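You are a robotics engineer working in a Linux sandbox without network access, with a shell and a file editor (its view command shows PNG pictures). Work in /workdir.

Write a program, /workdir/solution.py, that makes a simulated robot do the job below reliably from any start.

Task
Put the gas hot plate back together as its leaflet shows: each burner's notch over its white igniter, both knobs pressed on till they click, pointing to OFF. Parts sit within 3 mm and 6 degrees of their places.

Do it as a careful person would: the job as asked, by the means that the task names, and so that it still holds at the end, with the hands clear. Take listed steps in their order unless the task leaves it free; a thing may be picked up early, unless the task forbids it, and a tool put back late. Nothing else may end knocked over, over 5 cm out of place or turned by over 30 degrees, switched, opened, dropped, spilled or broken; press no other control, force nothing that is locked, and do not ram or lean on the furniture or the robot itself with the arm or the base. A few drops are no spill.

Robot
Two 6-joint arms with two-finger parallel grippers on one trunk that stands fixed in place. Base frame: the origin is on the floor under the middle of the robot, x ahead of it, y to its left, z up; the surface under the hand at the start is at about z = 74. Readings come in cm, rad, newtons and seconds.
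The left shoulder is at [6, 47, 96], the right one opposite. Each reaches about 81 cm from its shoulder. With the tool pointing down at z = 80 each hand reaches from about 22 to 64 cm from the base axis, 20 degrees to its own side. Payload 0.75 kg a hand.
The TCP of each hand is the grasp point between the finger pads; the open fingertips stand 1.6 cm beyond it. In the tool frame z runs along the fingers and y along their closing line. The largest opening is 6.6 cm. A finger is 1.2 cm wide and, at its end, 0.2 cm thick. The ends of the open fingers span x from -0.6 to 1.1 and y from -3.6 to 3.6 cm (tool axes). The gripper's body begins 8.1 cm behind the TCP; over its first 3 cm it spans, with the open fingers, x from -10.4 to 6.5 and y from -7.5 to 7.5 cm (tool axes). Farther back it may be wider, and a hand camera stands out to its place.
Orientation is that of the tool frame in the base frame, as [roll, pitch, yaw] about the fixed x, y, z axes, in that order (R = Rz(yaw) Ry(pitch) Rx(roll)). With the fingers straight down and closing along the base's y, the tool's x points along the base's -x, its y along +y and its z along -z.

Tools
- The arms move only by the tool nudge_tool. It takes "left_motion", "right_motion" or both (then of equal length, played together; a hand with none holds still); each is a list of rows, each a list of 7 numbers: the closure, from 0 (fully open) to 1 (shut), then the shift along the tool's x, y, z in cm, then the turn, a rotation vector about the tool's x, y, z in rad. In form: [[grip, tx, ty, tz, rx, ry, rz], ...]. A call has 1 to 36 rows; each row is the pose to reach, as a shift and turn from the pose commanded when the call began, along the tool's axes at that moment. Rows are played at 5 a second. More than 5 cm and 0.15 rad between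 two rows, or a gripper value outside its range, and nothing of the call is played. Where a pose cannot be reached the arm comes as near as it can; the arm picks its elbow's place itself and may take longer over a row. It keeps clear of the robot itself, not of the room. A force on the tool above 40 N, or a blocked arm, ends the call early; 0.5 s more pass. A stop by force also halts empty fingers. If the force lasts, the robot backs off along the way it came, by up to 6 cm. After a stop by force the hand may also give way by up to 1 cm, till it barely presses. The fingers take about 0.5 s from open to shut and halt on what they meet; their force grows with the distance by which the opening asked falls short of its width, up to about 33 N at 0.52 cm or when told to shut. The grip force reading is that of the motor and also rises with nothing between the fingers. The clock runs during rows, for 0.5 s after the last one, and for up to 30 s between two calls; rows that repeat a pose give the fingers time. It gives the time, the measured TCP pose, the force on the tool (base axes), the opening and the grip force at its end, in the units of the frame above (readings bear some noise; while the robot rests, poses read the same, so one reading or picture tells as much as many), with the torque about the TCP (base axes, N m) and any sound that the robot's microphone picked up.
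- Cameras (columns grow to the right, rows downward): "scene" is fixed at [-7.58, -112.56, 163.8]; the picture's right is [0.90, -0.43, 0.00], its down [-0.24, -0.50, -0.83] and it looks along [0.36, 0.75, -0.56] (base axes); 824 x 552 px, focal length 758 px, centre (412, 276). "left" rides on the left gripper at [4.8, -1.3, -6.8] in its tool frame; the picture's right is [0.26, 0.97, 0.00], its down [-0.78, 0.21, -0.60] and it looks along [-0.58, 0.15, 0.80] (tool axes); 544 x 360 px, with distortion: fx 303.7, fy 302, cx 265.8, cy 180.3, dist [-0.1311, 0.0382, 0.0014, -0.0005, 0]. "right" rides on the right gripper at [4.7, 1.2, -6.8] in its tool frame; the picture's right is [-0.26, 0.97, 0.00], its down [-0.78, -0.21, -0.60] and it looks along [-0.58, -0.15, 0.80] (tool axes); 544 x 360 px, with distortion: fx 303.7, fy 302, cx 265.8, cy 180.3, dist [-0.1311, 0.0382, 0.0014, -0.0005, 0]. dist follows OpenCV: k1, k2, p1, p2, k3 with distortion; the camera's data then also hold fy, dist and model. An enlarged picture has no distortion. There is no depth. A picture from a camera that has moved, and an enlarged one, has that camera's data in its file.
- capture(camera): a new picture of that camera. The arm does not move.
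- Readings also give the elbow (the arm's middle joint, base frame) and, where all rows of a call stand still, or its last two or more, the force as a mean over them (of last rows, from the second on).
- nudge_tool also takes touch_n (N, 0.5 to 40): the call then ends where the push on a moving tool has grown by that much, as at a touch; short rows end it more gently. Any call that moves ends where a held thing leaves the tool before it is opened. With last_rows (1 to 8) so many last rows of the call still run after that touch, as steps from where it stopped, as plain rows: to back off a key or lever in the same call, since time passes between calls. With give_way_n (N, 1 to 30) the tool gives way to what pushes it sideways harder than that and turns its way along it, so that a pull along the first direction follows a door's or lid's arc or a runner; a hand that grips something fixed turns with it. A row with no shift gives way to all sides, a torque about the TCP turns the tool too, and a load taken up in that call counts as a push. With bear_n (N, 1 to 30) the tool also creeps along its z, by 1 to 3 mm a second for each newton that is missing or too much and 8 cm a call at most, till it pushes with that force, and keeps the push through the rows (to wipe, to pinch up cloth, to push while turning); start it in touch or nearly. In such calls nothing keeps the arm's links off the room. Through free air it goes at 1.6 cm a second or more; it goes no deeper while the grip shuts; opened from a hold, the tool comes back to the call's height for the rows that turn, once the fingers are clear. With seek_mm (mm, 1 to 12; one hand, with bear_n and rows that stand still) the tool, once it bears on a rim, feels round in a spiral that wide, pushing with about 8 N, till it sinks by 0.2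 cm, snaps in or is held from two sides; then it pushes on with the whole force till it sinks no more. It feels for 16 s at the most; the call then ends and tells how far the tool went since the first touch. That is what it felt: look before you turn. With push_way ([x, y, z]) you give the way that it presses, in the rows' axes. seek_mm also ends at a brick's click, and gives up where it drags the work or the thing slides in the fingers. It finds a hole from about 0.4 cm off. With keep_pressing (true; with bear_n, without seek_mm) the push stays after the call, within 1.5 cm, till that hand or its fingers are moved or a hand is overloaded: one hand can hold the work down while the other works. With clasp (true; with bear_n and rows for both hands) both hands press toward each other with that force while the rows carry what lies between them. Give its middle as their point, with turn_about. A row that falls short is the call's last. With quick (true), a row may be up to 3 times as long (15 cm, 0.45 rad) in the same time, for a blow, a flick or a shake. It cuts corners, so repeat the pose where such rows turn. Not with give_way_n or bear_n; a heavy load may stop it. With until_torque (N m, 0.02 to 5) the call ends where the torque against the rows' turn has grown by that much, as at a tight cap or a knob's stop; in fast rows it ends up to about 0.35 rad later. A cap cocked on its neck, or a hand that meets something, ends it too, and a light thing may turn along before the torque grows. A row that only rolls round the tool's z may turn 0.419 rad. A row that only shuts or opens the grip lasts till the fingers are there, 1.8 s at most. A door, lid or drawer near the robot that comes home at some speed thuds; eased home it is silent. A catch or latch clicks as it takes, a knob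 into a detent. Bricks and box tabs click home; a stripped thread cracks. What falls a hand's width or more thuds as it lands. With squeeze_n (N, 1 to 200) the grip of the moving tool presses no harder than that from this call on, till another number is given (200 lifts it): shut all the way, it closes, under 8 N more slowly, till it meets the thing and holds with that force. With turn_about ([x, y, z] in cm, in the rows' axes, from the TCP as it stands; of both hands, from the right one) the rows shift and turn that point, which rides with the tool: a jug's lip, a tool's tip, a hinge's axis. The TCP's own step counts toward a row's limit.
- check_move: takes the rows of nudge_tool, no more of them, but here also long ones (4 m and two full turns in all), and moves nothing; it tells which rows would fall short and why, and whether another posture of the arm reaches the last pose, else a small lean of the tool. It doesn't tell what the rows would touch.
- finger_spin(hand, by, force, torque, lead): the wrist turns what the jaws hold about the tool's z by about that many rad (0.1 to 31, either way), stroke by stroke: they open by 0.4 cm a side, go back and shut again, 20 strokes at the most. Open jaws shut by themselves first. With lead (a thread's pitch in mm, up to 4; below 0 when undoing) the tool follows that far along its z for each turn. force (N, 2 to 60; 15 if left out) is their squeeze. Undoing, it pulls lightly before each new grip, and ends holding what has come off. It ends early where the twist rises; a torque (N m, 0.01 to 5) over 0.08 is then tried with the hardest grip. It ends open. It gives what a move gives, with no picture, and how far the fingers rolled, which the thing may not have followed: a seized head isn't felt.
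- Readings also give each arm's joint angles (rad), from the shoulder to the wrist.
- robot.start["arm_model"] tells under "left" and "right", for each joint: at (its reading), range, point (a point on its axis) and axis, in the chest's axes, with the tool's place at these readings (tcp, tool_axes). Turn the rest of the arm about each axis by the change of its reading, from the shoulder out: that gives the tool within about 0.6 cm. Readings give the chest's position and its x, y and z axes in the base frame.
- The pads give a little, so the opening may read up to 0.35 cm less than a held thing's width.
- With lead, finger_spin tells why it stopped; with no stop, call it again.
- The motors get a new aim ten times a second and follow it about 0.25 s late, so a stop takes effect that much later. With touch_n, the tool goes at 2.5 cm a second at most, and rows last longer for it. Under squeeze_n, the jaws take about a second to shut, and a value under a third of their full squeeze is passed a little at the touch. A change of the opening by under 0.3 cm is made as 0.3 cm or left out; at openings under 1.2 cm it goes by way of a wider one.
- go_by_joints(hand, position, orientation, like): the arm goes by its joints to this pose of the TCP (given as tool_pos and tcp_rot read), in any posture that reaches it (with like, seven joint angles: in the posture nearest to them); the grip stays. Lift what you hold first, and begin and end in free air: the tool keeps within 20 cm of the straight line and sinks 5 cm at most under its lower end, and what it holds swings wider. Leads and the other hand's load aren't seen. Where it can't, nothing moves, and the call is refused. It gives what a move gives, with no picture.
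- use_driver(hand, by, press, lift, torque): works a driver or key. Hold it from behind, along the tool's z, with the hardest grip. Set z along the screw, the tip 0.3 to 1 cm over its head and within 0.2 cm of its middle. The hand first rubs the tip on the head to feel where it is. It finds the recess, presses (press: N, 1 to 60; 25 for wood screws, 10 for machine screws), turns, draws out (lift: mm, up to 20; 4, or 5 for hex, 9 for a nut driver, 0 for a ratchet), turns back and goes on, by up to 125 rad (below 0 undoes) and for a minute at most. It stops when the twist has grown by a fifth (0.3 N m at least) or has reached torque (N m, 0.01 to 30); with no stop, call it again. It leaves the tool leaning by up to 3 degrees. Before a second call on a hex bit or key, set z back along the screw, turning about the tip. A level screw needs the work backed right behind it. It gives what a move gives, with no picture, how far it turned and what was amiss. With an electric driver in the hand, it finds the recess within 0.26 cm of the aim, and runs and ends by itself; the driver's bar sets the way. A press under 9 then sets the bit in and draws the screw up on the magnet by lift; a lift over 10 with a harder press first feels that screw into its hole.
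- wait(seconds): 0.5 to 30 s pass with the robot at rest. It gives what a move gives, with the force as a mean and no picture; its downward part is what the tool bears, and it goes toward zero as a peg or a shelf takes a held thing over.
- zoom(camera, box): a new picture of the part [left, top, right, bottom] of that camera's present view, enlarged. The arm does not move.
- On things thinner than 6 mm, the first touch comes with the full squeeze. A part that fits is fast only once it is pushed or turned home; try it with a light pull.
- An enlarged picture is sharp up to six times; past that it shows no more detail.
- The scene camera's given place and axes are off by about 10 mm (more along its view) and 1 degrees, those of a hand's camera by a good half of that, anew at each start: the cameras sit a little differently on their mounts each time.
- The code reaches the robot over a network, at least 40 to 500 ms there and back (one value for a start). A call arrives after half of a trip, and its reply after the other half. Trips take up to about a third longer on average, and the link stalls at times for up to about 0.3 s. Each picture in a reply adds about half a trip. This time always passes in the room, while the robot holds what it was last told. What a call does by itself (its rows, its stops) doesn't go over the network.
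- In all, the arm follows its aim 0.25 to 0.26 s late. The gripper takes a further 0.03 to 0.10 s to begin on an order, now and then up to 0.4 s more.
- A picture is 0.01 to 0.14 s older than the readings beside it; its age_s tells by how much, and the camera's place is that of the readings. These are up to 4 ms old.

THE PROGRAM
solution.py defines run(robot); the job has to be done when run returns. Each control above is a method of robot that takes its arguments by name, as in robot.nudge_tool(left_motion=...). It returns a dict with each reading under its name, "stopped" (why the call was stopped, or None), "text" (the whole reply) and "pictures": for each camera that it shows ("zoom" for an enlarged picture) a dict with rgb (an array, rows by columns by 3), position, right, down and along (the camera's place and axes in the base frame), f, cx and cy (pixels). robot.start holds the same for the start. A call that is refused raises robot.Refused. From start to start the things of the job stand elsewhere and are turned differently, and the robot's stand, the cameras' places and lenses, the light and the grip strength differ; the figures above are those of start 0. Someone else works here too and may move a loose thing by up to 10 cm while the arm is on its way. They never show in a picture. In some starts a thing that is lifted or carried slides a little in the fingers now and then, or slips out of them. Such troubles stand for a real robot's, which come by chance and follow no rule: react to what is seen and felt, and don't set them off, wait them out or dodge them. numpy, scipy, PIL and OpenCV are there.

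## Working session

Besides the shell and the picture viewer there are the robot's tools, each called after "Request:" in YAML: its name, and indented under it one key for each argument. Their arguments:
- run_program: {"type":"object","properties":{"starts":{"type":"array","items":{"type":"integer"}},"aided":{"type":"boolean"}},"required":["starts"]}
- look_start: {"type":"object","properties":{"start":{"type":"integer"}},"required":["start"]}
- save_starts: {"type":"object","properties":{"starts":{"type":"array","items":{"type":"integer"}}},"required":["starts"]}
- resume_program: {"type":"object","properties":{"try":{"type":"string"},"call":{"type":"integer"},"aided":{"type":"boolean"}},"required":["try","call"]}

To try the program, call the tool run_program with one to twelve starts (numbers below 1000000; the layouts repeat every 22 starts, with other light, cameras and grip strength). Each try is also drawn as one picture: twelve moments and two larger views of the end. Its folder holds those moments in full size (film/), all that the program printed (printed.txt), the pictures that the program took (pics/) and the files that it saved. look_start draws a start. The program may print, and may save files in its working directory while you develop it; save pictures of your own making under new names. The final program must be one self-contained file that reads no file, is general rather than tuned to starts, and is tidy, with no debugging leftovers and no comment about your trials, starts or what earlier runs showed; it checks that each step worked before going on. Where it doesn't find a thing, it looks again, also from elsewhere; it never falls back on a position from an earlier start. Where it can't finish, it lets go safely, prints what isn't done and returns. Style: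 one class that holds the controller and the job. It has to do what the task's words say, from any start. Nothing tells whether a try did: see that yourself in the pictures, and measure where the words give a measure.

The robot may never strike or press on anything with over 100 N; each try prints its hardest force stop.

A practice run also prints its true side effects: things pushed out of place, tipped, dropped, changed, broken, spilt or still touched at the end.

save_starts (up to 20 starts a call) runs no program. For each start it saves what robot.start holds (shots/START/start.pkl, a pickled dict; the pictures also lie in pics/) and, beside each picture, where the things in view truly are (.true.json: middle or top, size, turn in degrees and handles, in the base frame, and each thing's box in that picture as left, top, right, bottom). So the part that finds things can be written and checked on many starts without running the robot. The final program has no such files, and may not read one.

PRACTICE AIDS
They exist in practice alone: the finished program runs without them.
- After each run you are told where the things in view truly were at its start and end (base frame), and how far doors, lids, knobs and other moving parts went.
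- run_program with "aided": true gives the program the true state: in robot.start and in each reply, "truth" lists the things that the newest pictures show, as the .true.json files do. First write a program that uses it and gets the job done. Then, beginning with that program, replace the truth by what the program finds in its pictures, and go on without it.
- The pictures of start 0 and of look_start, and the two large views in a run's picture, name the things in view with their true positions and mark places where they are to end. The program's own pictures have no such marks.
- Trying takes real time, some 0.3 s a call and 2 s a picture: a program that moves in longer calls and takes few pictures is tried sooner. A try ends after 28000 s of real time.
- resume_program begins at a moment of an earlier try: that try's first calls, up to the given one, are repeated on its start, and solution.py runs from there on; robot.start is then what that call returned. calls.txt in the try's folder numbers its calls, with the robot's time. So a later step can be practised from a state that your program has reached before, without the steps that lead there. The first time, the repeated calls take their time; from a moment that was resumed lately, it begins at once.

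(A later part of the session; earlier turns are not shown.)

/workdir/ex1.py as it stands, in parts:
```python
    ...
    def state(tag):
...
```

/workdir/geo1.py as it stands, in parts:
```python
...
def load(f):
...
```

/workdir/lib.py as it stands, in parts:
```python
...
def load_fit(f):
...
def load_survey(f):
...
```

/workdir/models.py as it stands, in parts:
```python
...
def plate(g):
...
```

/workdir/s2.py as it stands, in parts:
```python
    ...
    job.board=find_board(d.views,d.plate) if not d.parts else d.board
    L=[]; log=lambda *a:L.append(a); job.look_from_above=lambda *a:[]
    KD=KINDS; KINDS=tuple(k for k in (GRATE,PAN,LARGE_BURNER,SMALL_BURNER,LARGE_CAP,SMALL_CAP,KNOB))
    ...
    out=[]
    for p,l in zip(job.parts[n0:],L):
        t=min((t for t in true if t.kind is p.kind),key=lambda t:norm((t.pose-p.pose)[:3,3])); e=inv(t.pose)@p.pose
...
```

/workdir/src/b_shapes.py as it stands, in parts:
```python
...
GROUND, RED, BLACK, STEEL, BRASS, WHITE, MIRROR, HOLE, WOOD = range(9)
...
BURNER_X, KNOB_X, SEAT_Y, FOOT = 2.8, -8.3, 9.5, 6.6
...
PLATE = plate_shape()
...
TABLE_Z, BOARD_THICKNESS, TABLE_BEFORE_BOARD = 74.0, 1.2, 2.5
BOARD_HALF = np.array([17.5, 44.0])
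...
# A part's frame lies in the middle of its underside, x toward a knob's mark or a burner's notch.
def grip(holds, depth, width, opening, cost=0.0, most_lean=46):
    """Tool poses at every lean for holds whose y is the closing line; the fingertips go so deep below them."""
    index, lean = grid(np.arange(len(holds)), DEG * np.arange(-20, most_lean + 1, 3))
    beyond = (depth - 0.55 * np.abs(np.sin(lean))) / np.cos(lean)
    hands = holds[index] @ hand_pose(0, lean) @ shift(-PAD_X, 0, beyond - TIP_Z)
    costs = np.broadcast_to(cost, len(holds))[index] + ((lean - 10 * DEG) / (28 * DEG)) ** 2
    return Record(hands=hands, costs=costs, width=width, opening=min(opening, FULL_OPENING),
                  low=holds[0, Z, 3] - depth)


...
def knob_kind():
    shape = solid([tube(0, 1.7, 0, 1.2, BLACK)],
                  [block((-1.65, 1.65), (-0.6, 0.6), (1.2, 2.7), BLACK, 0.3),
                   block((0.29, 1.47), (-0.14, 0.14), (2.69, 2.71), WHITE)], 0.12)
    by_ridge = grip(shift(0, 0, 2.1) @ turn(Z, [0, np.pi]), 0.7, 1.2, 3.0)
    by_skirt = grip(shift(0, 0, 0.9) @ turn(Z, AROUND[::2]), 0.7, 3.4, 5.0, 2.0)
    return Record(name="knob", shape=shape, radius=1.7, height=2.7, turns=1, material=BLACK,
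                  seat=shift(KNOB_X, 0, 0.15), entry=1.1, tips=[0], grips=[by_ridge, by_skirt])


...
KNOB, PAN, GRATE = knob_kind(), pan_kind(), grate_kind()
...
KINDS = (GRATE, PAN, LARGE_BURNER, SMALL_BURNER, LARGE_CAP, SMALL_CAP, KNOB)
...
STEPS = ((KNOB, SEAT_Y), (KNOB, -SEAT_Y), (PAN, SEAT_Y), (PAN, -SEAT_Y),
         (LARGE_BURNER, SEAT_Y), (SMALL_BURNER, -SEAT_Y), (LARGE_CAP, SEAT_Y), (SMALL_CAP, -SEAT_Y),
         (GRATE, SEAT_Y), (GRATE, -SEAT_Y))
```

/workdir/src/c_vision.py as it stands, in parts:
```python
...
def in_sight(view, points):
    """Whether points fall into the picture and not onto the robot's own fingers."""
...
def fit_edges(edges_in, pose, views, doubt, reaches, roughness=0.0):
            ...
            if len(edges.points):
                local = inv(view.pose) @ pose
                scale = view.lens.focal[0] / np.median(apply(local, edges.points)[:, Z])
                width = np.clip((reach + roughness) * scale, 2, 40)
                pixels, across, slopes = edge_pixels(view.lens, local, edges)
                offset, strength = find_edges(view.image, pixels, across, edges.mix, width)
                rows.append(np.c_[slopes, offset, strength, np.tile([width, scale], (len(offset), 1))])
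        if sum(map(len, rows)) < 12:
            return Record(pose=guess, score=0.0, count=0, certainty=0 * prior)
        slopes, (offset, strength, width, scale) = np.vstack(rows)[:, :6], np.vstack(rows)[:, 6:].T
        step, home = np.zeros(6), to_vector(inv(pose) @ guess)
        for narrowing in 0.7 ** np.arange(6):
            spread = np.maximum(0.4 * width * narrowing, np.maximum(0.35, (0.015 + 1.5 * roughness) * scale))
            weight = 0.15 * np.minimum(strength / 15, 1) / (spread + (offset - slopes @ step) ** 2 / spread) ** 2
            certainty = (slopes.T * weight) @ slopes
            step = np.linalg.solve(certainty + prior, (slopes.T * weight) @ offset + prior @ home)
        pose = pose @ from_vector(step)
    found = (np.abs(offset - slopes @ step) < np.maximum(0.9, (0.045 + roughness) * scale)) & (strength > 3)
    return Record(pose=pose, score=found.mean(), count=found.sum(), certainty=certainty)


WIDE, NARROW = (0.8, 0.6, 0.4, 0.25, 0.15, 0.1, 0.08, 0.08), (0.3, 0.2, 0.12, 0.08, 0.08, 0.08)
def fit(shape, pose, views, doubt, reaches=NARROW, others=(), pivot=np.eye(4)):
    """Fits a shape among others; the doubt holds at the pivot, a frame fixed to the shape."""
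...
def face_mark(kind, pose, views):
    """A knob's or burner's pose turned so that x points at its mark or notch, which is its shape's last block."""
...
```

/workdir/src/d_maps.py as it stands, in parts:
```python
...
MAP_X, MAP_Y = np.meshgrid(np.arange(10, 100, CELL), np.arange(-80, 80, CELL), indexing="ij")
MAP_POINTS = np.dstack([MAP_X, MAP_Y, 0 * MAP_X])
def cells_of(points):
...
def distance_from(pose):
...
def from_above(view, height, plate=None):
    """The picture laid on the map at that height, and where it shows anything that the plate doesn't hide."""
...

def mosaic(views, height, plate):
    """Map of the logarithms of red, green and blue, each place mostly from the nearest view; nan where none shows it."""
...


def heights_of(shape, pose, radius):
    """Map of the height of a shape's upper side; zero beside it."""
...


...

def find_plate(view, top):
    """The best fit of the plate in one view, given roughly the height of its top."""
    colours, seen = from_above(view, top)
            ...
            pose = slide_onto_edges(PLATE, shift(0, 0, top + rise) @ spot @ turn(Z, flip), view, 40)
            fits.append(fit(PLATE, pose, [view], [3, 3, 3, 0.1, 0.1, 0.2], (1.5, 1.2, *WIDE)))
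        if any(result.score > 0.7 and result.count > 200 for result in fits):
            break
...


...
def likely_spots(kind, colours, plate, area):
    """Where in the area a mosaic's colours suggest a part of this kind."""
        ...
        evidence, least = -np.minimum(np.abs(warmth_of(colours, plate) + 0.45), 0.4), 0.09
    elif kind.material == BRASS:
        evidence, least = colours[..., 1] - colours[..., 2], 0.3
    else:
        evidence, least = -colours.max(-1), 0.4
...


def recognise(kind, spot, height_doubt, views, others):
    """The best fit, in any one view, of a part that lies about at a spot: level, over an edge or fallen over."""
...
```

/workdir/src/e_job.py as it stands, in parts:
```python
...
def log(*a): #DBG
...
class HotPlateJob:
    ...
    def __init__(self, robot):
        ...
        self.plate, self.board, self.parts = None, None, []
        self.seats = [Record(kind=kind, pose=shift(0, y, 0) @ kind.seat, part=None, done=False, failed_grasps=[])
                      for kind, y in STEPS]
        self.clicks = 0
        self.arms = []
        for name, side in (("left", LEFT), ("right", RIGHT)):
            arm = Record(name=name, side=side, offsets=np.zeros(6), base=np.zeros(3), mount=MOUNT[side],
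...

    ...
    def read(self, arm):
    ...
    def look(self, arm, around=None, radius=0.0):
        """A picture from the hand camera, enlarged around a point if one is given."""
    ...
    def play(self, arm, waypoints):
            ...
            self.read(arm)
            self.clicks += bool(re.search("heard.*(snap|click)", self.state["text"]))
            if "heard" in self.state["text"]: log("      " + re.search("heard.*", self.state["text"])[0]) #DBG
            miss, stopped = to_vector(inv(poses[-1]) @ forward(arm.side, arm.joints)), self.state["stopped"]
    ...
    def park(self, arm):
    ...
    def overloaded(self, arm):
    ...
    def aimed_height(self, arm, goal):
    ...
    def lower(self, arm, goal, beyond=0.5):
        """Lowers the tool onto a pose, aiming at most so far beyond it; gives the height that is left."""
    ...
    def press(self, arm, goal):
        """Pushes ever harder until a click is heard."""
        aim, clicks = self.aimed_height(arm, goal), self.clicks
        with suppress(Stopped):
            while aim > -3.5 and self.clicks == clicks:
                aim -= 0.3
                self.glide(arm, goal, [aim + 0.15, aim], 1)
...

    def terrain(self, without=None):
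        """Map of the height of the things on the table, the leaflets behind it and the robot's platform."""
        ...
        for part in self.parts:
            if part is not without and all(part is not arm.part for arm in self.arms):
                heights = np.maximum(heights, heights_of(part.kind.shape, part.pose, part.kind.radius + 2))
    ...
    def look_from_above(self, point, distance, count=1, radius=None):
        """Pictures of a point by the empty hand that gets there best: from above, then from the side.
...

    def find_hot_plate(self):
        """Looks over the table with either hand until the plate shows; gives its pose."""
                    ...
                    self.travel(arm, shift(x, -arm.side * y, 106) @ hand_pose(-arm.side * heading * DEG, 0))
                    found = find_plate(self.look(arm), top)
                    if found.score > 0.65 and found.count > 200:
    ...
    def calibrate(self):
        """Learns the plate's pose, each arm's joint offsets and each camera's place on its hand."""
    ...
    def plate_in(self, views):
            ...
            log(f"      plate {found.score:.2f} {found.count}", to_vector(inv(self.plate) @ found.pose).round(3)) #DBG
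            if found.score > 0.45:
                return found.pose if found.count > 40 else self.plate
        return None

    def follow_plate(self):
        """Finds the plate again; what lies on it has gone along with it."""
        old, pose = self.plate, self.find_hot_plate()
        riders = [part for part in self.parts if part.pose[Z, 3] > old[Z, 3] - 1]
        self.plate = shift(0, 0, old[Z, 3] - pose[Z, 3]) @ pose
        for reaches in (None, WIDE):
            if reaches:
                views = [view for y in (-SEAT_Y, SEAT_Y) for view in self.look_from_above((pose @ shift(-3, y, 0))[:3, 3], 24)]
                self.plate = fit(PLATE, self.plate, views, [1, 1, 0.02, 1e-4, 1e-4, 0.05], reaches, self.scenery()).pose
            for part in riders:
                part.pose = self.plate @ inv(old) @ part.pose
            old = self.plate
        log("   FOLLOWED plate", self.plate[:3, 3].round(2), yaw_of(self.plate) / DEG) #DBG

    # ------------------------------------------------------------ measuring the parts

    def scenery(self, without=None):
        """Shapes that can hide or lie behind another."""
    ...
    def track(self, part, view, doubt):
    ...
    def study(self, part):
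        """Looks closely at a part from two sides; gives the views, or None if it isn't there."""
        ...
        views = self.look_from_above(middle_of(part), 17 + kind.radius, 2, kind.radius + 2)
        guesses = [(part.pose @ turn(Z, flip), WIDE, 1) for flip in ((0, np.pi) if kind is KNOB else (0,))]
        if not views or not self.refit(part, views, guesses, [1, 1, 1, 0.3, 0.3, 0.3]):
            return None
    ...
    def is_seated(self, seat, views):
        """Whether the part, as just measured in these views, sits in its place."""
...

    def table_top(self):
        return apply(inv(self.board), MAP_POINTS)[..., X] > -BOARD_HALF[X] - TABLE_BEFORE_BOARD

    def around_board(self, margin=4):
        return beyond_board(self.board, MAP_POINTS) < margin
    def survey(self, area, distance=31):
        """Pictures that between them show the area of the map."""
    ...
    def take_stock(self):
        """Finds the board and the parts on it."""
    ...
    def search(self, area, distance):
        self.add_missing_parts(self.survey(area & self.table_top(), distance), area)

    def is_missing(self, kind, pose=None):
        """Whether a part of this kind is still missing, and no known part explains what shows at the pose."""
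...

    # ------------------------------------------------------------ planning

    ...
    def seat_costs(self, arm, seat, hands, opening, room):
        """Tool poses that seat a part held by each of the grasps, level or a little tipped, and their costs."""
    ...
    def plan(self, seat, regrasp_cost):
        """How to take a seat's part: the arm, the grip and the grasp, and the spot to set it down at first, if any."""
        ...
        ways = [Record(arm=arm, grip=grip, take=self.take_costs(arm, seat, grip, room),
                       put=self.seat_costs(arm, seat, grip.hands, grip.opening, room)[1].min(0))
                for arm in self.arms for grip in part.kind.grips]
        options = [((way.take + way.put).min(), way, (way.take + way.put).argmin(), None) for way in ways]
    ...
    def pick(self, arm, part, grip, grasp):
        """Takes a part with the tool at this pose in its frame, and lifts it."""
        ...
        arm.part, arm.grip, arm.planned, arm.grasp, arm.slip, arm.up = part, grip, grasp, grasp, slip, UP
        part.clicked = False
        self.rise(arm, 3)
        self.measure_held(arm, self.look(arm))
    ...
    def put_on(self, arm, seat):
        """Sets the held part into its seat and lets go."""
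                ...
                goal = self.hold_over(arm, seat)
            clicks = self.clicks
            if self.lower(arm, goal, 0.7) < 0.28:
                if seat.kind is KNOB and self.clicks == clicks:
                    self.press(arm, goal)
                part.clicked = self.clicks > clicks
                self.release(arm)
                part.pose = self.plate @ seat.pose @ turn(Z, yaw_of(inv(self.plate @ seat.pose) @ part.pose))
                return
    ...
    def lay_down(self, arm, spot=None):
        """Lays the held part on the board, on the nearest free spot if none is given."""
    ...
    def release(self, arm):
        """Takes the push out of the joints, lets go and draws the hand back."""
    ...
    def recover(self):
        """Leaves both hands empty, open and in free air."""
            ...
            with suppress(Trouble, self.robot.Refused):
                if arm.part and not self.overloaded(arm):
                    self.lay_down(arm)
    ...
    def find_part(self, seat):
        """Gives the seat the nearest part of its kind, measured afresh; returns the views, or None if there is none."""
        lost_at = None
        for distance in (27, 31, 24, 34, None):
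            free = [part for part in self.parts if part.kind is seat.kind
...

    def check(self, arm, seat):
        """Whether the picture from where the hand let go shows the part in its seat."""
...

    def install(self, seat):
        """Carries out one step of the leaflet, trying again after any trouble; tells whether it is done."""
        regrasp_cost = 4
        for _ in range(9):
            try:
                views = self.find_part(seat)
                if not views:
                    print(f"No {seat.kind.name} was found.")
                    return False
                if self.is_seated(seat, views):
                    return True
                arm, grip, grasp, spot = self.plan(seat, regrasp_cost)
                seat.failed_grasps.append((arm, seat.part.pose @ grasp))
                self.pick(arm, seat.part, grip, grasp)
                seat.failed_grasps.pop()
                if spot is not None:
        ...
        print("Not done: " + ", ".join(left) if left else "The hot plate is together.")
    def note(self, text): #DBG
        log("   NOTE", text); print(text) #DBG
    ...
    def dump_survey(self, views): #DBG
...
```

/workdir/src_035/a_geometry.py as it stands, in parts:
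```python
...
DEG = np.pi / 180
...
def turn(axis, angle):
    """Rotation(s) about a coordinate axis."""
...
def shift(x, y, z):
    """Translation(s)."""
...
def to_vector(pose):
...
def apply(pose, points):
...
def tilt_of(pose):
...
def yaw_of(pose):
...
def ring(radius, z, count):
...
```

```bash
cd /workdir; python - <<'EOF'
import re
def sub(path, old, new, count=1):
    s = open(path).read()
    assert s.count(old) >= 1, (path, old)
    if count == 1: assert s.count(old) == 1, (path, old, s.count(old))
    open(path, 'w').write(s.replace(old, new))
B, C, D, E = 'src/b_shapes.py', 'src/c_vision.py', 'src/d_maps.py', 'src/e_job.py'

# grips
sub(B, "def grip(holds, depth, width, opening, cost=0.0, most_lean=46):", "def grip(holds, depth, width, opening, cost=0.0, most_lean=46, seats=True):")
sub(B, "                  low=holds[0, Z, 3] - depth)", "                  low=holds[0, Z, 3] - depth, seats=seats)")
sub(B, "0.7, 1.2, 3.0)", "0.7, 1.2, 3.0, most_lean=49)")
sub(B, "0.7, 3.4, 5.0, 2.0)", "0.7, 3.4, 5.0, 2.0, seats=False)")
sub(E, """                       put=self.seat_costs(arm, seat, grip.hands, grip.opening, room)[1].min(0))
""", """                       put=np.where(grip.seats, self.seat_costs(arm, seat, grip.hands, grip.opening, room)[1].min(0), np.inf))
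""")

# fit totals
sub(C, "return Record(pose=guess, score=0.0, count=0, certainty=0 * prior)", "return Record(pose=guess, score=0.0, count=0, total=0, certainty=0 * prior)")
sub(C, "count=found.sum(), certainty=certainty)", "count=found.sum(), total=len(found), certainty=certainty)")
sub(E, """            if found.score > 0.45:
                return found.pose if found.count > 40 else self.plate
""", """            if found.score > 0.45 or found.total < 80:
                return found.pose if found.count > 40 else self.plate
""")

# clicks
sub(E, "        self.clicks = 0\n", "")
sub(E, """            self.clicks += bool(re.search("heard.*(snap|click)", self.state["text"]))
""", """            if arm.part and arm.part.kind is KNOB and re.search("heard.*(snap|click)", self.state["text"]):
                arm.part.clicked = True
""")
sub(E, """        \"\"\"Pushes ever harder until a click is heard.\"\"\"
        aim, clicks = self.aimed_height(arm, goal), self.clicks
        with suppress(Stopped):
            while aim > -3.5 and self.clicks == clicks:
""", """        \"\"\"Pushes the held knob ever harder until its click is heard.\"\"\"
        aim = self.aimed_height(arm, goal)
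        with suppress(Stopped):
            while aim > -4 and not arm.part.clicked:
""")
sub(E, """            clicks = self.clicks
            if self.lower(arm, goal, 0.7) < 0.28:
                if seat.kind is KNOB and self.clicks == clicks:
                    self.press(arm, goal)
                part.clicked = self.clicks > clicks
                self.release(arm)
""", """            is_in = self.lower(arm, goal, 0.7) < 0.28
            if is_in and seat.kind is KNOB:
                self.press(arm, goal)
            if part.clicked if seat.kind is KNOB else is_in:
                self.release(arm)
""")
sub(E, "        part.clicked = False\n", "")
sub(E, "                if arm.part and not self.overloaded(arm):", "                if arm.part and not arm.part.clicked and not self.overloaded(arm):")
sub(E, """        for _ in range(9):
            try:
                views = self.find_part(seat)
""", """        for _ in range(9):
            if seat.part and seat.part.clicked:
                print("A knob has clicked on for good, but could not be seen to point to OFF.")
                return True
            try:
                views = self.find_part(seat)
""")
sub(E, """                seat.failed_grasps.append((arm, seat.part.pose @ grasp))
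                self.pick(arm, seat.part, grip, grasp)
""", """                seat.failed_grasps.append((arm, seat.part.pose @ grasp))
                self.pick(arm, seat.part, grip, grasp)
""")

# find_part
s = open(E).read()
a, b = s.index("        lost_at = None\n        for distance in (27, 31, 24, 34, None):"), s.index("    def check(self, arm, seat):")
s = s[:a] + '''        kind, last_seen = seat.kind, None
        for distance in (31, 27, 33, 24, 29):
            if last_seen is not None:
                self.search(distance_from(last_seen) < 11 + kind.radius, distance)
            if self.is_missing(kind):
                self.search(self.around_board(8), distance)
            free = [part for part in self.parts if part.kind is kind
                    and all(other is seat or other.part is not part for other in self.seats)]
            last_seen = None
            if free:
                seat.part = min(free, key=lambda part: norm((part.pose - self.plate @ seat.pose)[:3, 3]))
                if views := self.study(seat.part):
                    return views
                last_seen, self.parts = seat.part.pose, [part for part in self.parts if part is not seat.part]
        return None

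''' + s[b:]
open(E, 'w').write(s)
EOF
grep -h "heard: snap" -B0 -A1 runs/03*/log.txt | grep press | awk '{print $2}' | tr '\n' ' '; cat k5.py | head -20; timeout 560 python p1.py 0 1 2 3 4 5 6 7 8 9 10 > o1.txt & timeout 560 python p1.py 11 12 13 14 15 16 17 18 19 20 21 > o2.txt; wait; cat o1.txt o2.txt
```

```text
-2.83 -1.45 -3.47 -1.46 -1.66 -1.41 -1.97 -1.56 -2.3 stopped -1.68 -1.28 import re,sys
for f in sys.argv[1:]:
    out=[]; knob=False
    for l in open(f+'/log.txt'):
        if l.startswith('=='): knob='knob' in l
        if not knob: continue
        if m:=re.search(r'plan cost (\S+) (\w)\w+ w(\S+) lean (\S+)',l): tag=f"{m[2]}w{m[3]}L{m[4]}"; last=None; yaw=None
        if m:=re.search(r'\] knob .* yaw (\S+)',l): yaw=m[1]
        if m:=re.search(r'press (\S+) \[(.*?)\] \[(.*)\]',l): last=m
        if 'snap' in l: tag+='!'
        if 'seat error' in l and last: out.append(f"{tag} aim{last[1]} d[{' '.join(last[2].split())}] Fz{last[3].split()[-1]} yaw {l.split()[-1]}"); last=None
    print(f[5:],' | '.join(out))
0 1.8lL28e1.18 0.6rL13e1.41 1.4lL21e1.07 0.7rL10e1.31 4.1lL31t3e0.94 3.7rL40e1.07 3.6lL37e1.05 2.0rL28e1.18 2.9lL37e1.06 1.0rL22e1.18 3s
1 9.0rL4>3.8rL46e0.94 0.9rL10e1.29 8.4lL41e0.68 0.8rL16e1.24 14.3lL16>9.7rL46t3e0.69 5.7rL19t6e0.93 8.7rL43t6e0.73 2.4rL31e1.12 38.4lL22>32.1lsL46e0.82! 1.5rL28e1.17 5s
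2 1.0lL4e1.17 9.1rsL34>0.9rL22e1.32 1.0lL18e1.41 1.0rL18e1.29 5.8lL19e1.14 4.4rL31e1.12 1.7lL22e1.21 2.3rL31e1.13 0.8lL22e1.32 1.3rL25e1.10 3s
3 6.8rL16>1.5lL28e1.19 1.0rL22e1.18 1.7lL27e1.06 1.4rL24e1.09 4.0lL40e0.95 3.2rL40e1.03 3.8lL40e1.00 3.4rL37e0.99 6.5lL34e0.90! 2.8rL37e1.06 4s
4 7.1lL28>1.8lL19e1.15 8.4rsL37>0.6rL4e1.27 1.1lL18e1.20 0.8rL18e1.42 4.3lL31e1.05 6.9rL31>0.9rL19e1.21 3.3lL31e1.02 1.8rL22e1.29 1.5lL31e1.11 0.7rL19e1.34 4s
5 0.9lL4e1.27 0.8rL10e1.27 1.5lL24e1.41 1.3rL21e1.35 1.6lL31e1.29 1.7rL22e1.05 1.8lL25e1.22 2.0rL28e1.18 0.9lL22e1.22 1.1rL25e1.21 3s
6 5.7lL25e0.85 2.4rL10e0.94 3.2lL39e0.96 1.4rL24e1.09 10.0lL46t3e0.83 2.9rL37e0.98 6.0lL43t6e0.90 3.4rL37e1.00 11.2lL40e0.68! 3.4rL37e1.07 3s
7 4.5rL28e0.86 13.5lsL37>4.3lL43e0.92 0.5rL10e1.39 0.9lL18e1.42 6.0lL46e0.80 4.0rL40e0.91 2.6rL28e1.34 2.5lL28e1.36 0.5rL10e1.35 0.8lL19e1.32 3s
8 2.9lL13e0.91 0.7rL10e1.55 1.2lL21e1.12 1.4rL24e1.43 4.7lL22t6e0.82 1.1rL22e1.32 3.8lL28t6e1.00 2.5rL28e1.38 2.5lL40e1.06 0.6rL16e1.29 2s
9 9.3lsL31>0.8lL19e1.24 8.2lL40>1.4rL16e1.05 1.5lL24e1.32 0.9rL18e1.40 6.8lL19>1.7lL31e1.13 1.2rL16e1.18 2.8lL31e1.15 7.8rL46e1.44 1.4lL28e1.14 0.7rL19e1.36 4s
10 1.2lL7e1.21 9.3rsL31>1.0rL19e1.13 1.2lL18e1.31 1.3rL21e1.13 5.6lL19t3e0.93 2.9rL31e0.90 2.2lL28e1.11 3.2rL37e1.03 1.4lL28e1.09 2.6rL34e1.07 3s
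11 8.5lsL25>1.3lL22e1.08 6.7rL19e1.50 1.4lL24e1.13 0.7rL16e1.35 2.8lL37e1.01 6.5rL22>1.3rL25e1.14 3.2lL37e1.04 2.4rL28e1.20 2.9lL46e1.07 2.0rL25e1.12 4s
12 8.0lsL13>1.4lL28e1.12 0.6rL7e1.31 1.5lL24e1.16 1.7rL24e1.36 3.2lL37e1.04 3.5rL37e1.09 3.8lL28t6e1.01 2.4rL31e1.36 2.2lL37e1.07 0.5rL16e1.36 3s
13 10.4rsL37>1.7rL28e1.05 3.6rL4e1.21 3.9lL41e0.91 0.8rL16e1.40 4.5rL40e0.89 6.7rL22>1.1rL22e1.19 4.5rL40t3e0.98 1.9rL25e1.23 14.6lL10>9.3lL55e0.75! 0.8rL19e1.22 4s
14 1.5rL28e1.10 1.3rL13e1.64 5.2lL41e0.85 0.6rL13e1.42 4.4rL40e0.95 3.7rL40e1.09 3.7rL40e1.01 2.8rL28e1.37 12.1lL22>6.6rL46e0.96! 0.8rL19e1.26 3s
15 7.0rL-17>1.1lL22e1.19 7.7lsL19>0.6rL16e1.39 1.2lL21e1.14 1.3rL21e1.38 6.9lL37e0.99 1.6rL28e1.15 3.0lL34e1.03 2.1rL28e1.15 2.2lL37e1.14 1.4rL25e1.21 4s
16 6.2rL16>1.3lL25e1.16 1.3rL7e1.28 1.3lL24e1.15 1.3rL21e1.37 4.2lL37e1.00 2.4rL31e1.05 3.1lL37e1.05 2.5rL22e1.01 2.7lL43e1.05 1.3rL25e1.10 3s
17 1.5lL19e1.63 2.9lL28e0.86 0.7lL16e1.38 2.1rL30e1.06 6.5lL22>1.0lL19e1.13 4.4rL40e0.87 2.8lL31e1.33 4.2rL43e1.00 0.9lL16e1.18 5.6rL52e1.09 3s
18 2.6lL22e0.98 0.5rL7e1.41 1.8lL27e1.07 0.9rL18e1.41 3.2lL40e1.00 3.1rL37e1.09 3.7lL40e1.00 2.5rL31e1.33 2.9lL43e1.06 0.9rL19e1.18 2s
19 0.7lL1e1.52 9.4rsL34>1.2rL25e1.15 2.0lL27e1.41 1.1rL21e1.18 6.6lL4e0.79 3.7rL22t6e0.90 1.4lL16e1.29 4.3rL25t6e0.99 0.5lL13e1.36 1.9rL34e1.08 3s
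20 3.5lL40e0.93 2.9rL13e1.59 3.0lL36e0.97 0.9rL16e1.37 4.9rL40e0.88 3.9rL43e1.20 4.2rL43e0.99 2.2rL25e1.31 8.1lL55e0.82! 0.8rL16e1.19 3s
21 0.9lL7e1.27 7.6rL4>1.6rL28e1.05 0.6lL13e1.28 1.8rL24e1.02 7.2lL28>1.4lL28e1.13 4.6rL40e0.93 2.2lL28e1.13 3.8rL40e0.98 1.5lL22e1.11 4.0rL55e1.07 3s
```

```bash
cd /workdir; cat > ed.py <<'EOF'
def sub(path, old, new, count=1):
    s = open(path).read()
    assert s.count(old) >= 1, (path, old)
    if count == 1: assert s.count(old) == 1, (path, old, s.count(old))
    open(path, 'w').write(s.replace(old, new))
def cut(path, start, end, new):
    s = open(path).read()
    a = s.index(start); b = s.index(end, a) if end else len(s)
    open(path, 'w').write(s[:a] + new + s[b:])
A, B, C, D, E = 'src/a_geometry.py', 'src/b_shapes.py', 'src/c_vision.py', 'src/d_maps.py', 'src/e_job.py'
EOF
python - <<'EOF'
from ed import *
cut(D, "def recognise(", None, '''def lying_poses(kind, spot):
    """How a part may lie at a spot: level, over an edge or fallen over; each with the score that spares trying it."""
    centre = shift(0, 0, kind.height / 2)
    over_edge = min(1.2 * BOARD_THICKNESS / kind.radius, 0.6)
    yaws = np.arange(8) * np.pi / 4 if kind is KNOB else [yaw_of(spot)]
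    for tipping, bar in ((0, 0.9), (over_edge, 0.8), (1.25 if kind is KNOB else over_edge + 0.25, 0.6)):
        for way, yaw in product(np.arange(6 if tipping else 1) * np.pi / 3, yaws):
            turned = turn(Z, way) @ turn(Y, tipping) @ turn(Z, yaw - way)
            yield shift(*(spot @ centre)[:3, 3]) @ turned @ inv(centre), bar


def recognise(kind, spot, height_doubt, views, others):
    """The best fit, in any one view, of a part that lies about at a spot."""
    rim = apply(spot, ring(kind.radius, kind.height / 2, 12))
    views = sorted(views, key=lambda view: norm((view.pose - spot)[:3, 3]) - 30 * in_sight(view, rim).mean())
    views = [view for view in views[:2] if in_sight(view, rim).mean() > 0.5]
    best = Record(score=0)
    for (pose, bar), view in product(lying_poses(kind, spot), views):
        if best.score < bar:
            found = fit(kind.shape, pose, [view], [1, 1, height_doubt, 0.1, 0.1, 0.3], WIDE, others)
            if kind.material == BRASS and found.score > 0.3:
                pose = face_mark(kind, found.pose, [view])
                found = fit(kind.shape, pose, [view], [0.3, 0.3, 0.2, 0.05, 0.05, 0.1], NARROW, others)
            found.score *= min(found.count / 40, 1) * (1 - 0.05 * tilt_of(pose))
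            best = max(best, found, key=lambda result: result.score)
    return best


''')
sub(E, """        guesses = [(part.pose @ turn(Z, flip), WIDE, 1) for flip in ((0, np.pi) if kind is KNOB else (0,))]
""", """        guesses = [(part.pose, WIDE, 1), *((pose, WIDE, bar - 0.15) for pose, bar in lying_poses(kind, part.pose))]
""")
sub(E, """        if kind.material == BRASS:
            part.pose = face_mark(kind, part.pose, views)
        level""", """        if kind.turns == 1:
            part.pose = face_mark(kind, part.pose, views)
        level""")
EOF
cat > k6.py <<'EOF'
from lib import *
import sys
# face_mark against the fitted yaw on two-view knob fits
for run in sys.argv[1:]:
    out=[]
    for f in sorted(glob.glob(run+'/fit*.pkl')):
        raw=pickle.load(open(f,'rb'))
        if raw['kind']!='knob' or len(raw['views'])!=2 or raw['doubt'][0]!=0.3: continue
        d=load_fit(f)
        if d.found.score<.55: continue
        p=face_mark(d.kind,d.found.pose,d.views)
        out.append(f"{f[-7:-4]}:{d.found.score:.2f} t{tilt_of(p)/DEG:.0f} {yaw_of(inv(d.found.pose)@p)/DEG:.0f}")
    print(run[5:],' | '.join(out))
EOF
python k6.py runs/025_* runs/035_*
```

```text
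025_start1 002:0.98 t0 0 | 007:0.85 t0 -0 | 017:0.99 t0 -0
025_start11 002:0.87 t31 3 | 016:0.86 t32 3 | 029:0.87 t32 -0 | 042:0.87 t33 -0 | 055:0.87 t32 1 | 068:0.87 t32 1 | 081:0.87 t32 1 | 094:0.87 t32 1 | 107:0.87 t32 1 | 120:0.88 t32 1
025_start2 002:0.97 t0 -2 | 013:0.88 t31 2
025_start20 002:0.88 t0 -0 | 013:0.90 t0 -1
025_start7 002:0.98 t0 -0 | 010:0.85 t32 1 | 023:0.78 t31 2 | 036:0.67 t30 3 | 041:0.77 t31 3 | 054:0.82 t31 4 | 067:0.72 t31 3 | 080:0.75 t31 3 | 093:0.82 t31 3 | 106:0.72 t31 3
025_start9 002:0.83 t28 -3 | 021:0.62 t44 -128
035_start1 002:0.98 t0 0 | 007:0.99 t0 -1 | 011:0.86 t0 -0 | 022:0.99 t0 -0
035_start11 002:0.87 t32 1 | 013:0.86 t32 1 | 023:0.97 t0 2
035_start13 002:0.87 t27 1 | 013:1.00 t0 2
035_start6 002:0.79 t29 -1 | 012:0.99 t0 2 | 018:0.97 t0 0
035_start7 002:0.96 t0 -0 | 013:0.99 t0 -0 | 026:0.82 t32 4 | 032:0.98 t0 -1
035_start9 002:0.76 t28 -4 | 011:0.81 t30 1 | 017:1.00 t0 -0
```

```bash
cd /workdir; python - <<'EOF'
from ed import *
cut(D, "def mosaic(", "def heights_of(", '''def on_table(board, points):
    """Whether points lie behind the table's front edge, which runs along the board's."""
    return apply(inv(board), points)[..., X] > -BOARD_HALF[X] - TABLE_BEFORE_BOARD


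def mosaic(views, height, plate, board=None):
    """Map of the logarithms of red, green and blue, each place mostly from the nearest view; nan where none shows it.

    Given the board, what has the dark floor behind it is left out.
    """
    total, weights = np.zeros(MAP_X.shape + (3,)), np.zeros(MAP_X.shape + (1,))
    for view in views:
        colours, seen = from_above(view, height, plate)
        if board is not None:
            eye = view.pose[:3, 3]
            onward = np.broadcast_to((eye[Z] - TABLE_Z) / (eye[Z] - height), MAP_X.shape)
            seen &= on_table(board, eye + onward[..., None] * (MAP_POINTS - eye))
        weight = (seen * np.exp(-(distance_from(view.pose) / 11) ** 2))[..., None]
        total, weights = total + weight * np.log(colours + 8), weights + weight
    return total / np.where(weights > 1e-9, weights, np.nan)


''')
sub(E, """    def table_top(self):
        return apply(inv(self.board), MAP_POINTS)[..., X] > -BOARD_HALF[X] - TABLE_BEFORE_BOARD

""", "")
sub(E, "self.survey(area & self.table_top(), distance)", "self.survey(area & on_table(self.board, MAP_POINTS), distance)")
cut(E, "    def is_missing(", "    # ------------------------------------------------------------ planning", '''    def is_missing(self, kind):
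        return sum(part.kind is kind for part in self.parts) < sum(seat.kind is kind for seat in self.seats)

    def may_be(self, kind, pose):
        """Whether a part of this kind is missing, and no known part explains what shows at the pose."""
        def rivals(part):
            small = max(part.kind.radius, kind.radius) < PAN.radius
            alike = part.kind.material == kind.material or part.pose[Z, 3] < self.plate[Z, 3] - 1
            return (part.kind is kind or small and alike) and norm((part.pose - pose)[:2, 3]) < kind.radius

        return self.is_missing(kind) and not any(map(rivals, self.parts))

    def spots_in(self, views, area, kind):
        """Where in the area the views suggest a missing part of this kind, best first."""
        ground = self.ground()
        colours = mosaic(views, ground + 0.65 * kind.height, self.plate, self.board)
        spots = likely_spots(kind, colours, self.plate, area & on_table(self.board, MAP_POINTS))
        return [(kind, shift(0, 0, ground[cells_of(spot[:3, 3])]) @ spot) for spot in spots if self.may_be(kind, spot)]

    def add_parts(self, spots, views):
        """Adds the parts whose shapes fit the views at these spots."""
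        others = [(PLATE, self.plate), *self.scenery()]
        fits = [(kind, recognise(kind, spot, 1.5 if spot[Z, 3] > self.board[Z, 3] + 1 else 0.25, views, others))
                for kind, spot in spots]
        for kind, found in sorted(fits, key=lambda pair: -pair[1].score):
            if found.score > 0.62 and self.may_be(kind, found.pose):
                self.parts.append(Record(kind=kind, pose=found.pose, clicked=False))
                log(f"   found {kind.name} {found.score:.2f}", found.pose[:3, 3].round(1), f"tilt {tilt_of(found.pose) / DEG:.0f} yaw {yaw_of(found.pose) / DEG:.0f}") #DBG

    def add_missing_parts(self, views, area):
        """Adds the parts that the views show; a likely spot that they leave in doubt gets a closer look."""
        spots = [spot for kind in filter(self.is_missing, KINDS) for spot in self.spots_in(views, area, kind)[:5]]
        self.add_parts(spots, views)
        for kind, spot in spots:
            if self.may_be(kind, spot):
                log("   closer look", kind.name, spot[:3, 3]) #DBG
                views = self.look_from_above(spot[:3, 3], 20 + kind.radius)
                self.dump_survey(views) #DBG
                self.add_parts([(kind, spot), *self.spots_in(views, distance_from(spot) < 6, kind)[:1]], views)

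''')
EOF
sed -i 's/job.look_from_above=lambda \*a:\[\]/job.look_from_above=lambda *a:[]; job.dump_survey=lambda v:0/' s2.py
sed -i 's/for p,l in zip(job.parts\[n0:\],L):/for p,l in zip(job.parts[n0:],[l for l in L if "found" in l[0]]):/' s2.py
(python s2.py runs/035_start{1,6,7}/survey1.pkl runs/025_start{2,20,9}/survey1.pkl > o1.txt 2>&1 &  python s2.py runs/035_start{9,11,13}/survey1.pkl runs/025_start{1,7,11}/survey1.pkl > o2.txt 2>&1; wait); cat o1.txt o2.txt
```

```text
035_start1/survey1.pkl 10 lc.00 d0.2 | sc.00 d0.3 | g.99 d0.5 | g.99 d0.5 | dp.98 d0.2 | k.96 d0.3 | k.96 d0.3 | dp.94 d0.5 | lb.82 d0.3 | sb.72 d0.5 [] 20s
035_start6/survey1.pkl 10 lc.00 d0.2 | sc.00 d0.6 | g.98 d0.8 | dp.97 d0.7 | k.93 d0.5 | g.92 d0.5 | k.87 d0.4y-11 | sb.85 d0.7 | lb.80 d0.4 | dp.79 d0.3 [] 18s
035_start7/survey1.pkl 10 dp.00 d0.4 | dp.00 d0.9 | lc.00 d0.6 | sc.00 d0.7 | g.98 d0.6t8 | k.97 d0.7 | g.95 d1.0 | lb.89 d0.4 | sb.86 d0.8 | k.72 d0.5y-15 [] 19s
025_start2/survey1.pkl 10 lc.00 d0.4 | sc.00 d0.2 | k.00 d0.3 | dp.99 d0.5 | g.97 d0.5t8 | g.96 d0.5 | dp.95 d0.3 | lb.85 d0.4 | sb.83 d0.4 | k.79 d0.4y-11 [] 20s
025_start20/survey1.pkl 10 lc.00 d0.2 | sc.00 d0.3 | g.99 d0.3 | dp.99 d0.3 | g.97 d0.3 | k.91 d0.2 | dp.90 d0.2 | k.88 d0.3 | lb.72 d0.2y-173 | sb.65 d0.2 [] 17s
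025_start9/survey1.pkl 10 g.96 d0.7t7 | sc.91 d0.9 | dp.91 d0.7 | g.91 d0.5 | lb.83 d0.6 | lc.83 d0.5 | sb.83 d0.4 | dp.82 d0.5 | k.70 d0.7 | k.69 d0.5t5 [] 19s
035_start9/survey1.pkl 9 g.98 d0.6t7 | g.96 d0.5 | dp.90 d0.5 | dp.87 d0.5 | lc.87 d0.5 | sb.86 d0.4 | sc.73 d1.0 | lb.72 d0.4 | k.71 d0.7y10 [('knob', [26.0, 15.0, 75.0]), ('knob', [59.0, -0.0, 81.0])] 19s
035_start11/survey1.pkl 10 lc.99 d0.7 | g.98 d0.9 | sc.97 d0.6 | g.91 d0.6 | dp.86 d0.6 | dp.85 d0.9 | k.82 d0.8y-14 | sb.73 d0.7 | lb.67 d0.7 | k.67 d0.3t58y143 [] 23s
035_start13/survey1.pkl 10 dp.00 d0.3 | lc.00 d0.1 | sc.00 d0.1 | sb.99 d0.1 | g.97 d0.4t6 | g.97 d0.2 | k.91 d0.1 | k.83 d0.3t5 | dp.80 d0.3 | lb.74 d0.2y-152 [] 21s
025_start1/survey1.pkl 10 dp.00 d0.2 | lc.00 d0.3 | sc.00 d0.3 | g.99 d0.5 | g.99 d0.4 | k.95 d0.3 | dp.94 d0.5 | k.92 d0.3 | lb.80 d0.4 | sb.69 d0.5 [] 20s
025_start7/survey1.pkl 10 dp.00 d0.4 | lc.00 d0.6 | sc.00 d0.7 | dp.99 d0.9 | g.98 d0.6t8 | k.98 d0.6 | g.93 d1.0 | lb.87 d0.4 | sb.84 d0.8 | k.80 d0.5 [] 15s
025_start11/survey1.pkl 9 lc.00 d0.7 | g.99 d1.0 | sc.94 d0.7 | g.90 d0.7 | dp.90 d0.6 | dp.82 d1.0 | k.80 d0.8y-14 | lb.80 d0.9 | sb.80 d0.7 [('knob', [31.0, -6.0, 75.0]), ('knob', [69.0, -38.0, 75.0])] 19s
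```

```bash
cd /workdir; python - <<'EOF'
from ed import *
sub(D, '''def find_plate(view, top):
    """The best fit of the plate in one view, given roughly the height of its top."""''', '''def find_plate(view, top, riders=()):
    """The best fit of the plate in one view, given roughly the height of its top and the shapes that ride on it."""''')
sub(D, """            fits.append(fit(PLATE, pose, [view], [3, 3, 3, 0.1, 0.1, 0.2], (1.5, 1.2, *WIDE)))
""", """            for reaches in ((1.5, 1.2, *WIDE), WIDE)[:1 + bool(riders)]:
                others = [(shape, pose @ place) for shape, place in riders]
                fits.append(fit(PLATE, pose, [view], [3, 3, 3, 0.1, 0.1, 0.2], reaches, others))
                pose = fits[-1].pose
""")
sub(E, "    def find_hot_plate(self):", "    def find_hot_plate(self, riders=()):")
sub(E, "find_plate(self.look(arm), top)", "find_plate(self.look(arm), top, riders)")
cut(E, "    def follow_plate(self):", "    # ------------------------------------------------------------ measuring the parts", '''    def follow_plate(self):
        """Finds the plate again; what lies on it has gone along with it."""
        riders = [part for part in self.parts if part.pose[Z, 3] > self.plate[Z, 3] - 1 and not self.is_held(part)]

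        def move_to(pose):
            pose = shift(*pose[:2, 3], self.plate[Z, 3]) @ turn(Z, yaw_of(pose))
            for part in riders:
                part.pose = pose @ inv(self.plate) @ part.pose
            self.plate = pose

        move_to(self.find_hot_plate([(part.kind.shape, inv(self.plate) @ part.pose) for part in riders]))
        points = apply(self.plate, np.array([[-3, SEAT_Y, 0], [-3, -SEAT_Y, 0]]))
        views = [view for point in points for view in self.look_from_above(point, 24)]
        move_to(fit(PLATE, self.plate, views, [1, 1, 0.02, 1e-4, 1e-4, 0.05], WIDE, self.scenery()).pose)
        log("   FOLLOWED plate", self.plate[:3, 3].round(2), yaw_of(self.plate) / DEG) #DBG

''')
sub(E, "            if part is not without and all(part is not arm.part for arm in self.arms):", "            if part is not without and not self.is_held(part):")
sub(E, "    def terrain(self, without=None):", '''    def is_held(self, part):
        return any(arm.part is part for arm in self.arms)

    def terrain(self, without=None):''')
sub(E, """        self.seats = [Record(kind=kind, pose=shift(0, y, 0) @ kind.seat, part=None, done=False, failed_grasps=[])
                      for kind, y in STEPS]
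""", """        self.seats = [Record(kind=kind, pose=shift(0, y, 0) @ kind.seat, part=None, done=False, failed_grasps=[])
                      for kind, y in STEPS]
        for seat, next_on_top in zip(self.seats, [None, None, *self.seats[4:], None, None]):
            seat.cover = next_on_top
""")
cut(E, "    def install(self, seat):", "    def note(self, text): #DBG", '''    def move_part(self, seat, regrasp_cost):
        """Takes a seat's part to its place, or to a better spot on the board; tells whether it went to its place."""
        arm, grip, grasp, spot = self.plan(seat, regrasp_cost)
        seat.failed_grasps.append((arm, seat.part.pose @ grasp))
        self.pick(arm, seat.part, grip, grasp)
        seat.failed_grasps.pop()
        if spot is not None:
            self.lay_down(arm, spot)
            return False
        self.put_on(arm, seat)
        view = self.look(arm)
        return self.track(seat.part, view, [0.3, 0.3, 0.3, 0.04, 0.04, 0.06]) and self.is_seated(seat, [view])

    def install(self, seat):
        """Carries out one step of the leaflet, trying again after any trouble; tells whether it is done."""
        regrasp_cost = 4
        for _ in range(9):
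            if seat.part and seat.part.clicked:
                print("A knob has clicked on for good, but could not be seen to point to OFF.")
                return True
            try:
                views = self.find_part(seat)
                if not views:
                    print(f"No {seat.kind.name} was found.")
                    return False
                if self.is_seated(seat, views):
                    return True
                if seat.cover and seat.cover.done and self.find_part(seat.cover):
                    self.move_part(seat.cover, -1000)
                    seat.cover.done = False
                elif self.move_part(seat, regrasp_cost):
                    return True
                else: log("   not seated yet") #DBG
                regrasp_cost += 5
            except (Trouble, self.robot.Refused) as trouble:
                print(f"Trying again: {trouble}.")
                log(f"   TROUBLE {trouble}") #DBG
                self.recover()
        return False

    def run(self):
        """Goes through the leaflet; pans and burners are checked again before the caps go on, the rest at the end."""
        try:
            for arm in self.arms:
                self.park(arm)
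            self.calibrate()
            self.take_stock()
            for seat in self.seats[:6] + self.seats[2:] + self.seats[6:]:
                log("==", seat.kind.name, seat.pose[Y, 3], self.state["time"]) #DBG
                seat.done = self.install(seat)
                if not seat.done:
                    break
        except (Trouble, self.robot.Refused) as trouble:
            print(trouble)
        self.recover()
        for arm in self.arms:
            with suppress(Trouble, self.robot.Refused):
                self.park(arm)
        left = [seat.kind.name for seat in self.seats if not seat.done]
        print("Not done: " + ", ".join(left) if left else "The hot plate is together.")
''')
cut(E, "    def check(self, arm, seat):", "    def move_part(self", "")
EOF
cat > f1.py <<'EOF'
exec(open('harness.py').read())
exec(open('lib.py').read().split('from mont import mont')[1])
for f in sys.argv[1:]:
    d=load_survey(f)
    riders=[(KINDS[n].shape,inv(d.plate)@p) for n,p in d.parts if p[2,3]>d.plate[2,3]-1]
    for v in d.views:
        t=time.time(); r=find_plate(v,80.8,riders); r0=find_plate(v,80.8)
        print(f[5:],len(riders),v.pose[:3,3].round(),f"{r.score:.2f} {r.count}", to_vector(inv(d.plate)@r.pose).round(2) if r.count else '',f"without {r0.score:.2f} {r0.count} {time.time()-t:.0f}s")
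EOF
python f1.py runs/035_start11/survey{3,5}.pkl
```

```text
035_start11/survey3.pkl 8 [ 48.  30. 103.] 0.47 26 [ 1.42  7.7   1.04 -0.17  0.02  2.42] without 0.46 26 4s
035_start11/survey3.pkl 8 [ 61.  42. 103.] 0.15 16 [24.47 58.46 -2.93 -0.08  0.06 -2.28] without 0.15 16 4s
035_start11/survey3.pkl 8 [ 60.  22. 102.] 0.72 89 [ 0.05  0.1   0.02  0.    0.   -0.  ] without 0.72 89 4s
035_start11/survey3.pkl 8 [ 50.  45. 103.] 0.24 42 [-9.14 33.27 -2.66  0.02 -0.13  1.59] without 0.24 41 4s
035_start11/survey3.pkl 8 [ 41.  27. 103.] 0.46 12 [-46.47  54.53   2.25  -0.09  -0.07  -3.11] without 0.46 12 4s
035_start11/survey3.pkl 8 [ 56.  15. 107.] 0.88 327 [ 0.1   0.11 -0.02  0.    0.   -0.  ] without 0.59 332 5s
035_start11/survey5.pkl 9 [ 46.  20. 107.] 0.20 33 [-19.61   6.97  -4.07   0.04  -0.19   1.55] without 0.19 33 4s
035_start11/survey5.pkl 9 [ 40. -12. 107.] 0.24 71 [ 0.87 -5.32 -1.82  0.07 -0.02  0.01] without 0.15 76 5s
035_start11/survey5.pkl 9 [ 59. -46. 107.] 0.15 23 [ 15.73 -23.23  -1.73  -0.14  -0.01  -2.62] without 0.27 13 4s
035_start11/survey5.pkl 9 [ 52. -19. 112.] 0.90 327 [ 0.08  0.06 -0.02  0.   -0.   -0.  ] without 0.63 356 6s
035_start11/survey5.pkl 9 [ 56.  30. 107.] 0.78 93 [ 0.08  0.13 -0.05  0.   -0.01  0.  ] without 0.70 106 5s
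035_start11/survey5.pkl 9 [ 49.  10. 110.] 0.87 344 [ 0.03  0.13  0.03  0.    0.   -0.  ] without 0.59 362 5s
035_start11/survey5.pkl 9 [ 40. -43. 107.] 0.19 12 [-21.45 -15.94  -2.49  -0.07  -0.06   1.74] without 0.19 12 4s
035_start11/survey5.pkl 9 [ 56.  -6. 104.] 0.32 58 [39.13 24.58 -5.09  0.04  0.14  1.51] without 0.16 78 4s
035_start11/survey5.pkl 9 [ 43.  41. 107.] 0.07 7 [-24.07  29.12   0.22   0.13  -0.     1.22] without 0.07 8 4s
035_start11/survey5.pkl 9 [ 62. -20. 106.] 0.45 23 [34.18 -8.28 -0.57 -0.06  0.   -0.26] without 0.59 17 4s
035_start11/survey5.pkl 9 [ 64.  46. 107.] 0.17 27 [28.12 58.77 -2.93 -0.1   0.06 -2.62] without 0.15 25 4s
035_start11/survey5.pkl 9 [ 27.  20. 106.] 0.69 34 [-4.41  9.08 -1.64  0.    0.02  1.57] without 0.69 34 4s
```

```bash
cd /workdir; cat src/*.py > solution.py; python -c "import solution" && timeout 100 python p1.py 2
```

```text
2 1.0lL4e1.17 9.1rsL34>0.9rL22e1.32 1.0lL18e1.41 1.0rL18e1.29 5.8lL19e1.14 4.4rL31e1.12 1.7lL22e1.21 2.3rL31e1.13 0.8lL22e1.32 1.3rL25e1.10 3s
```

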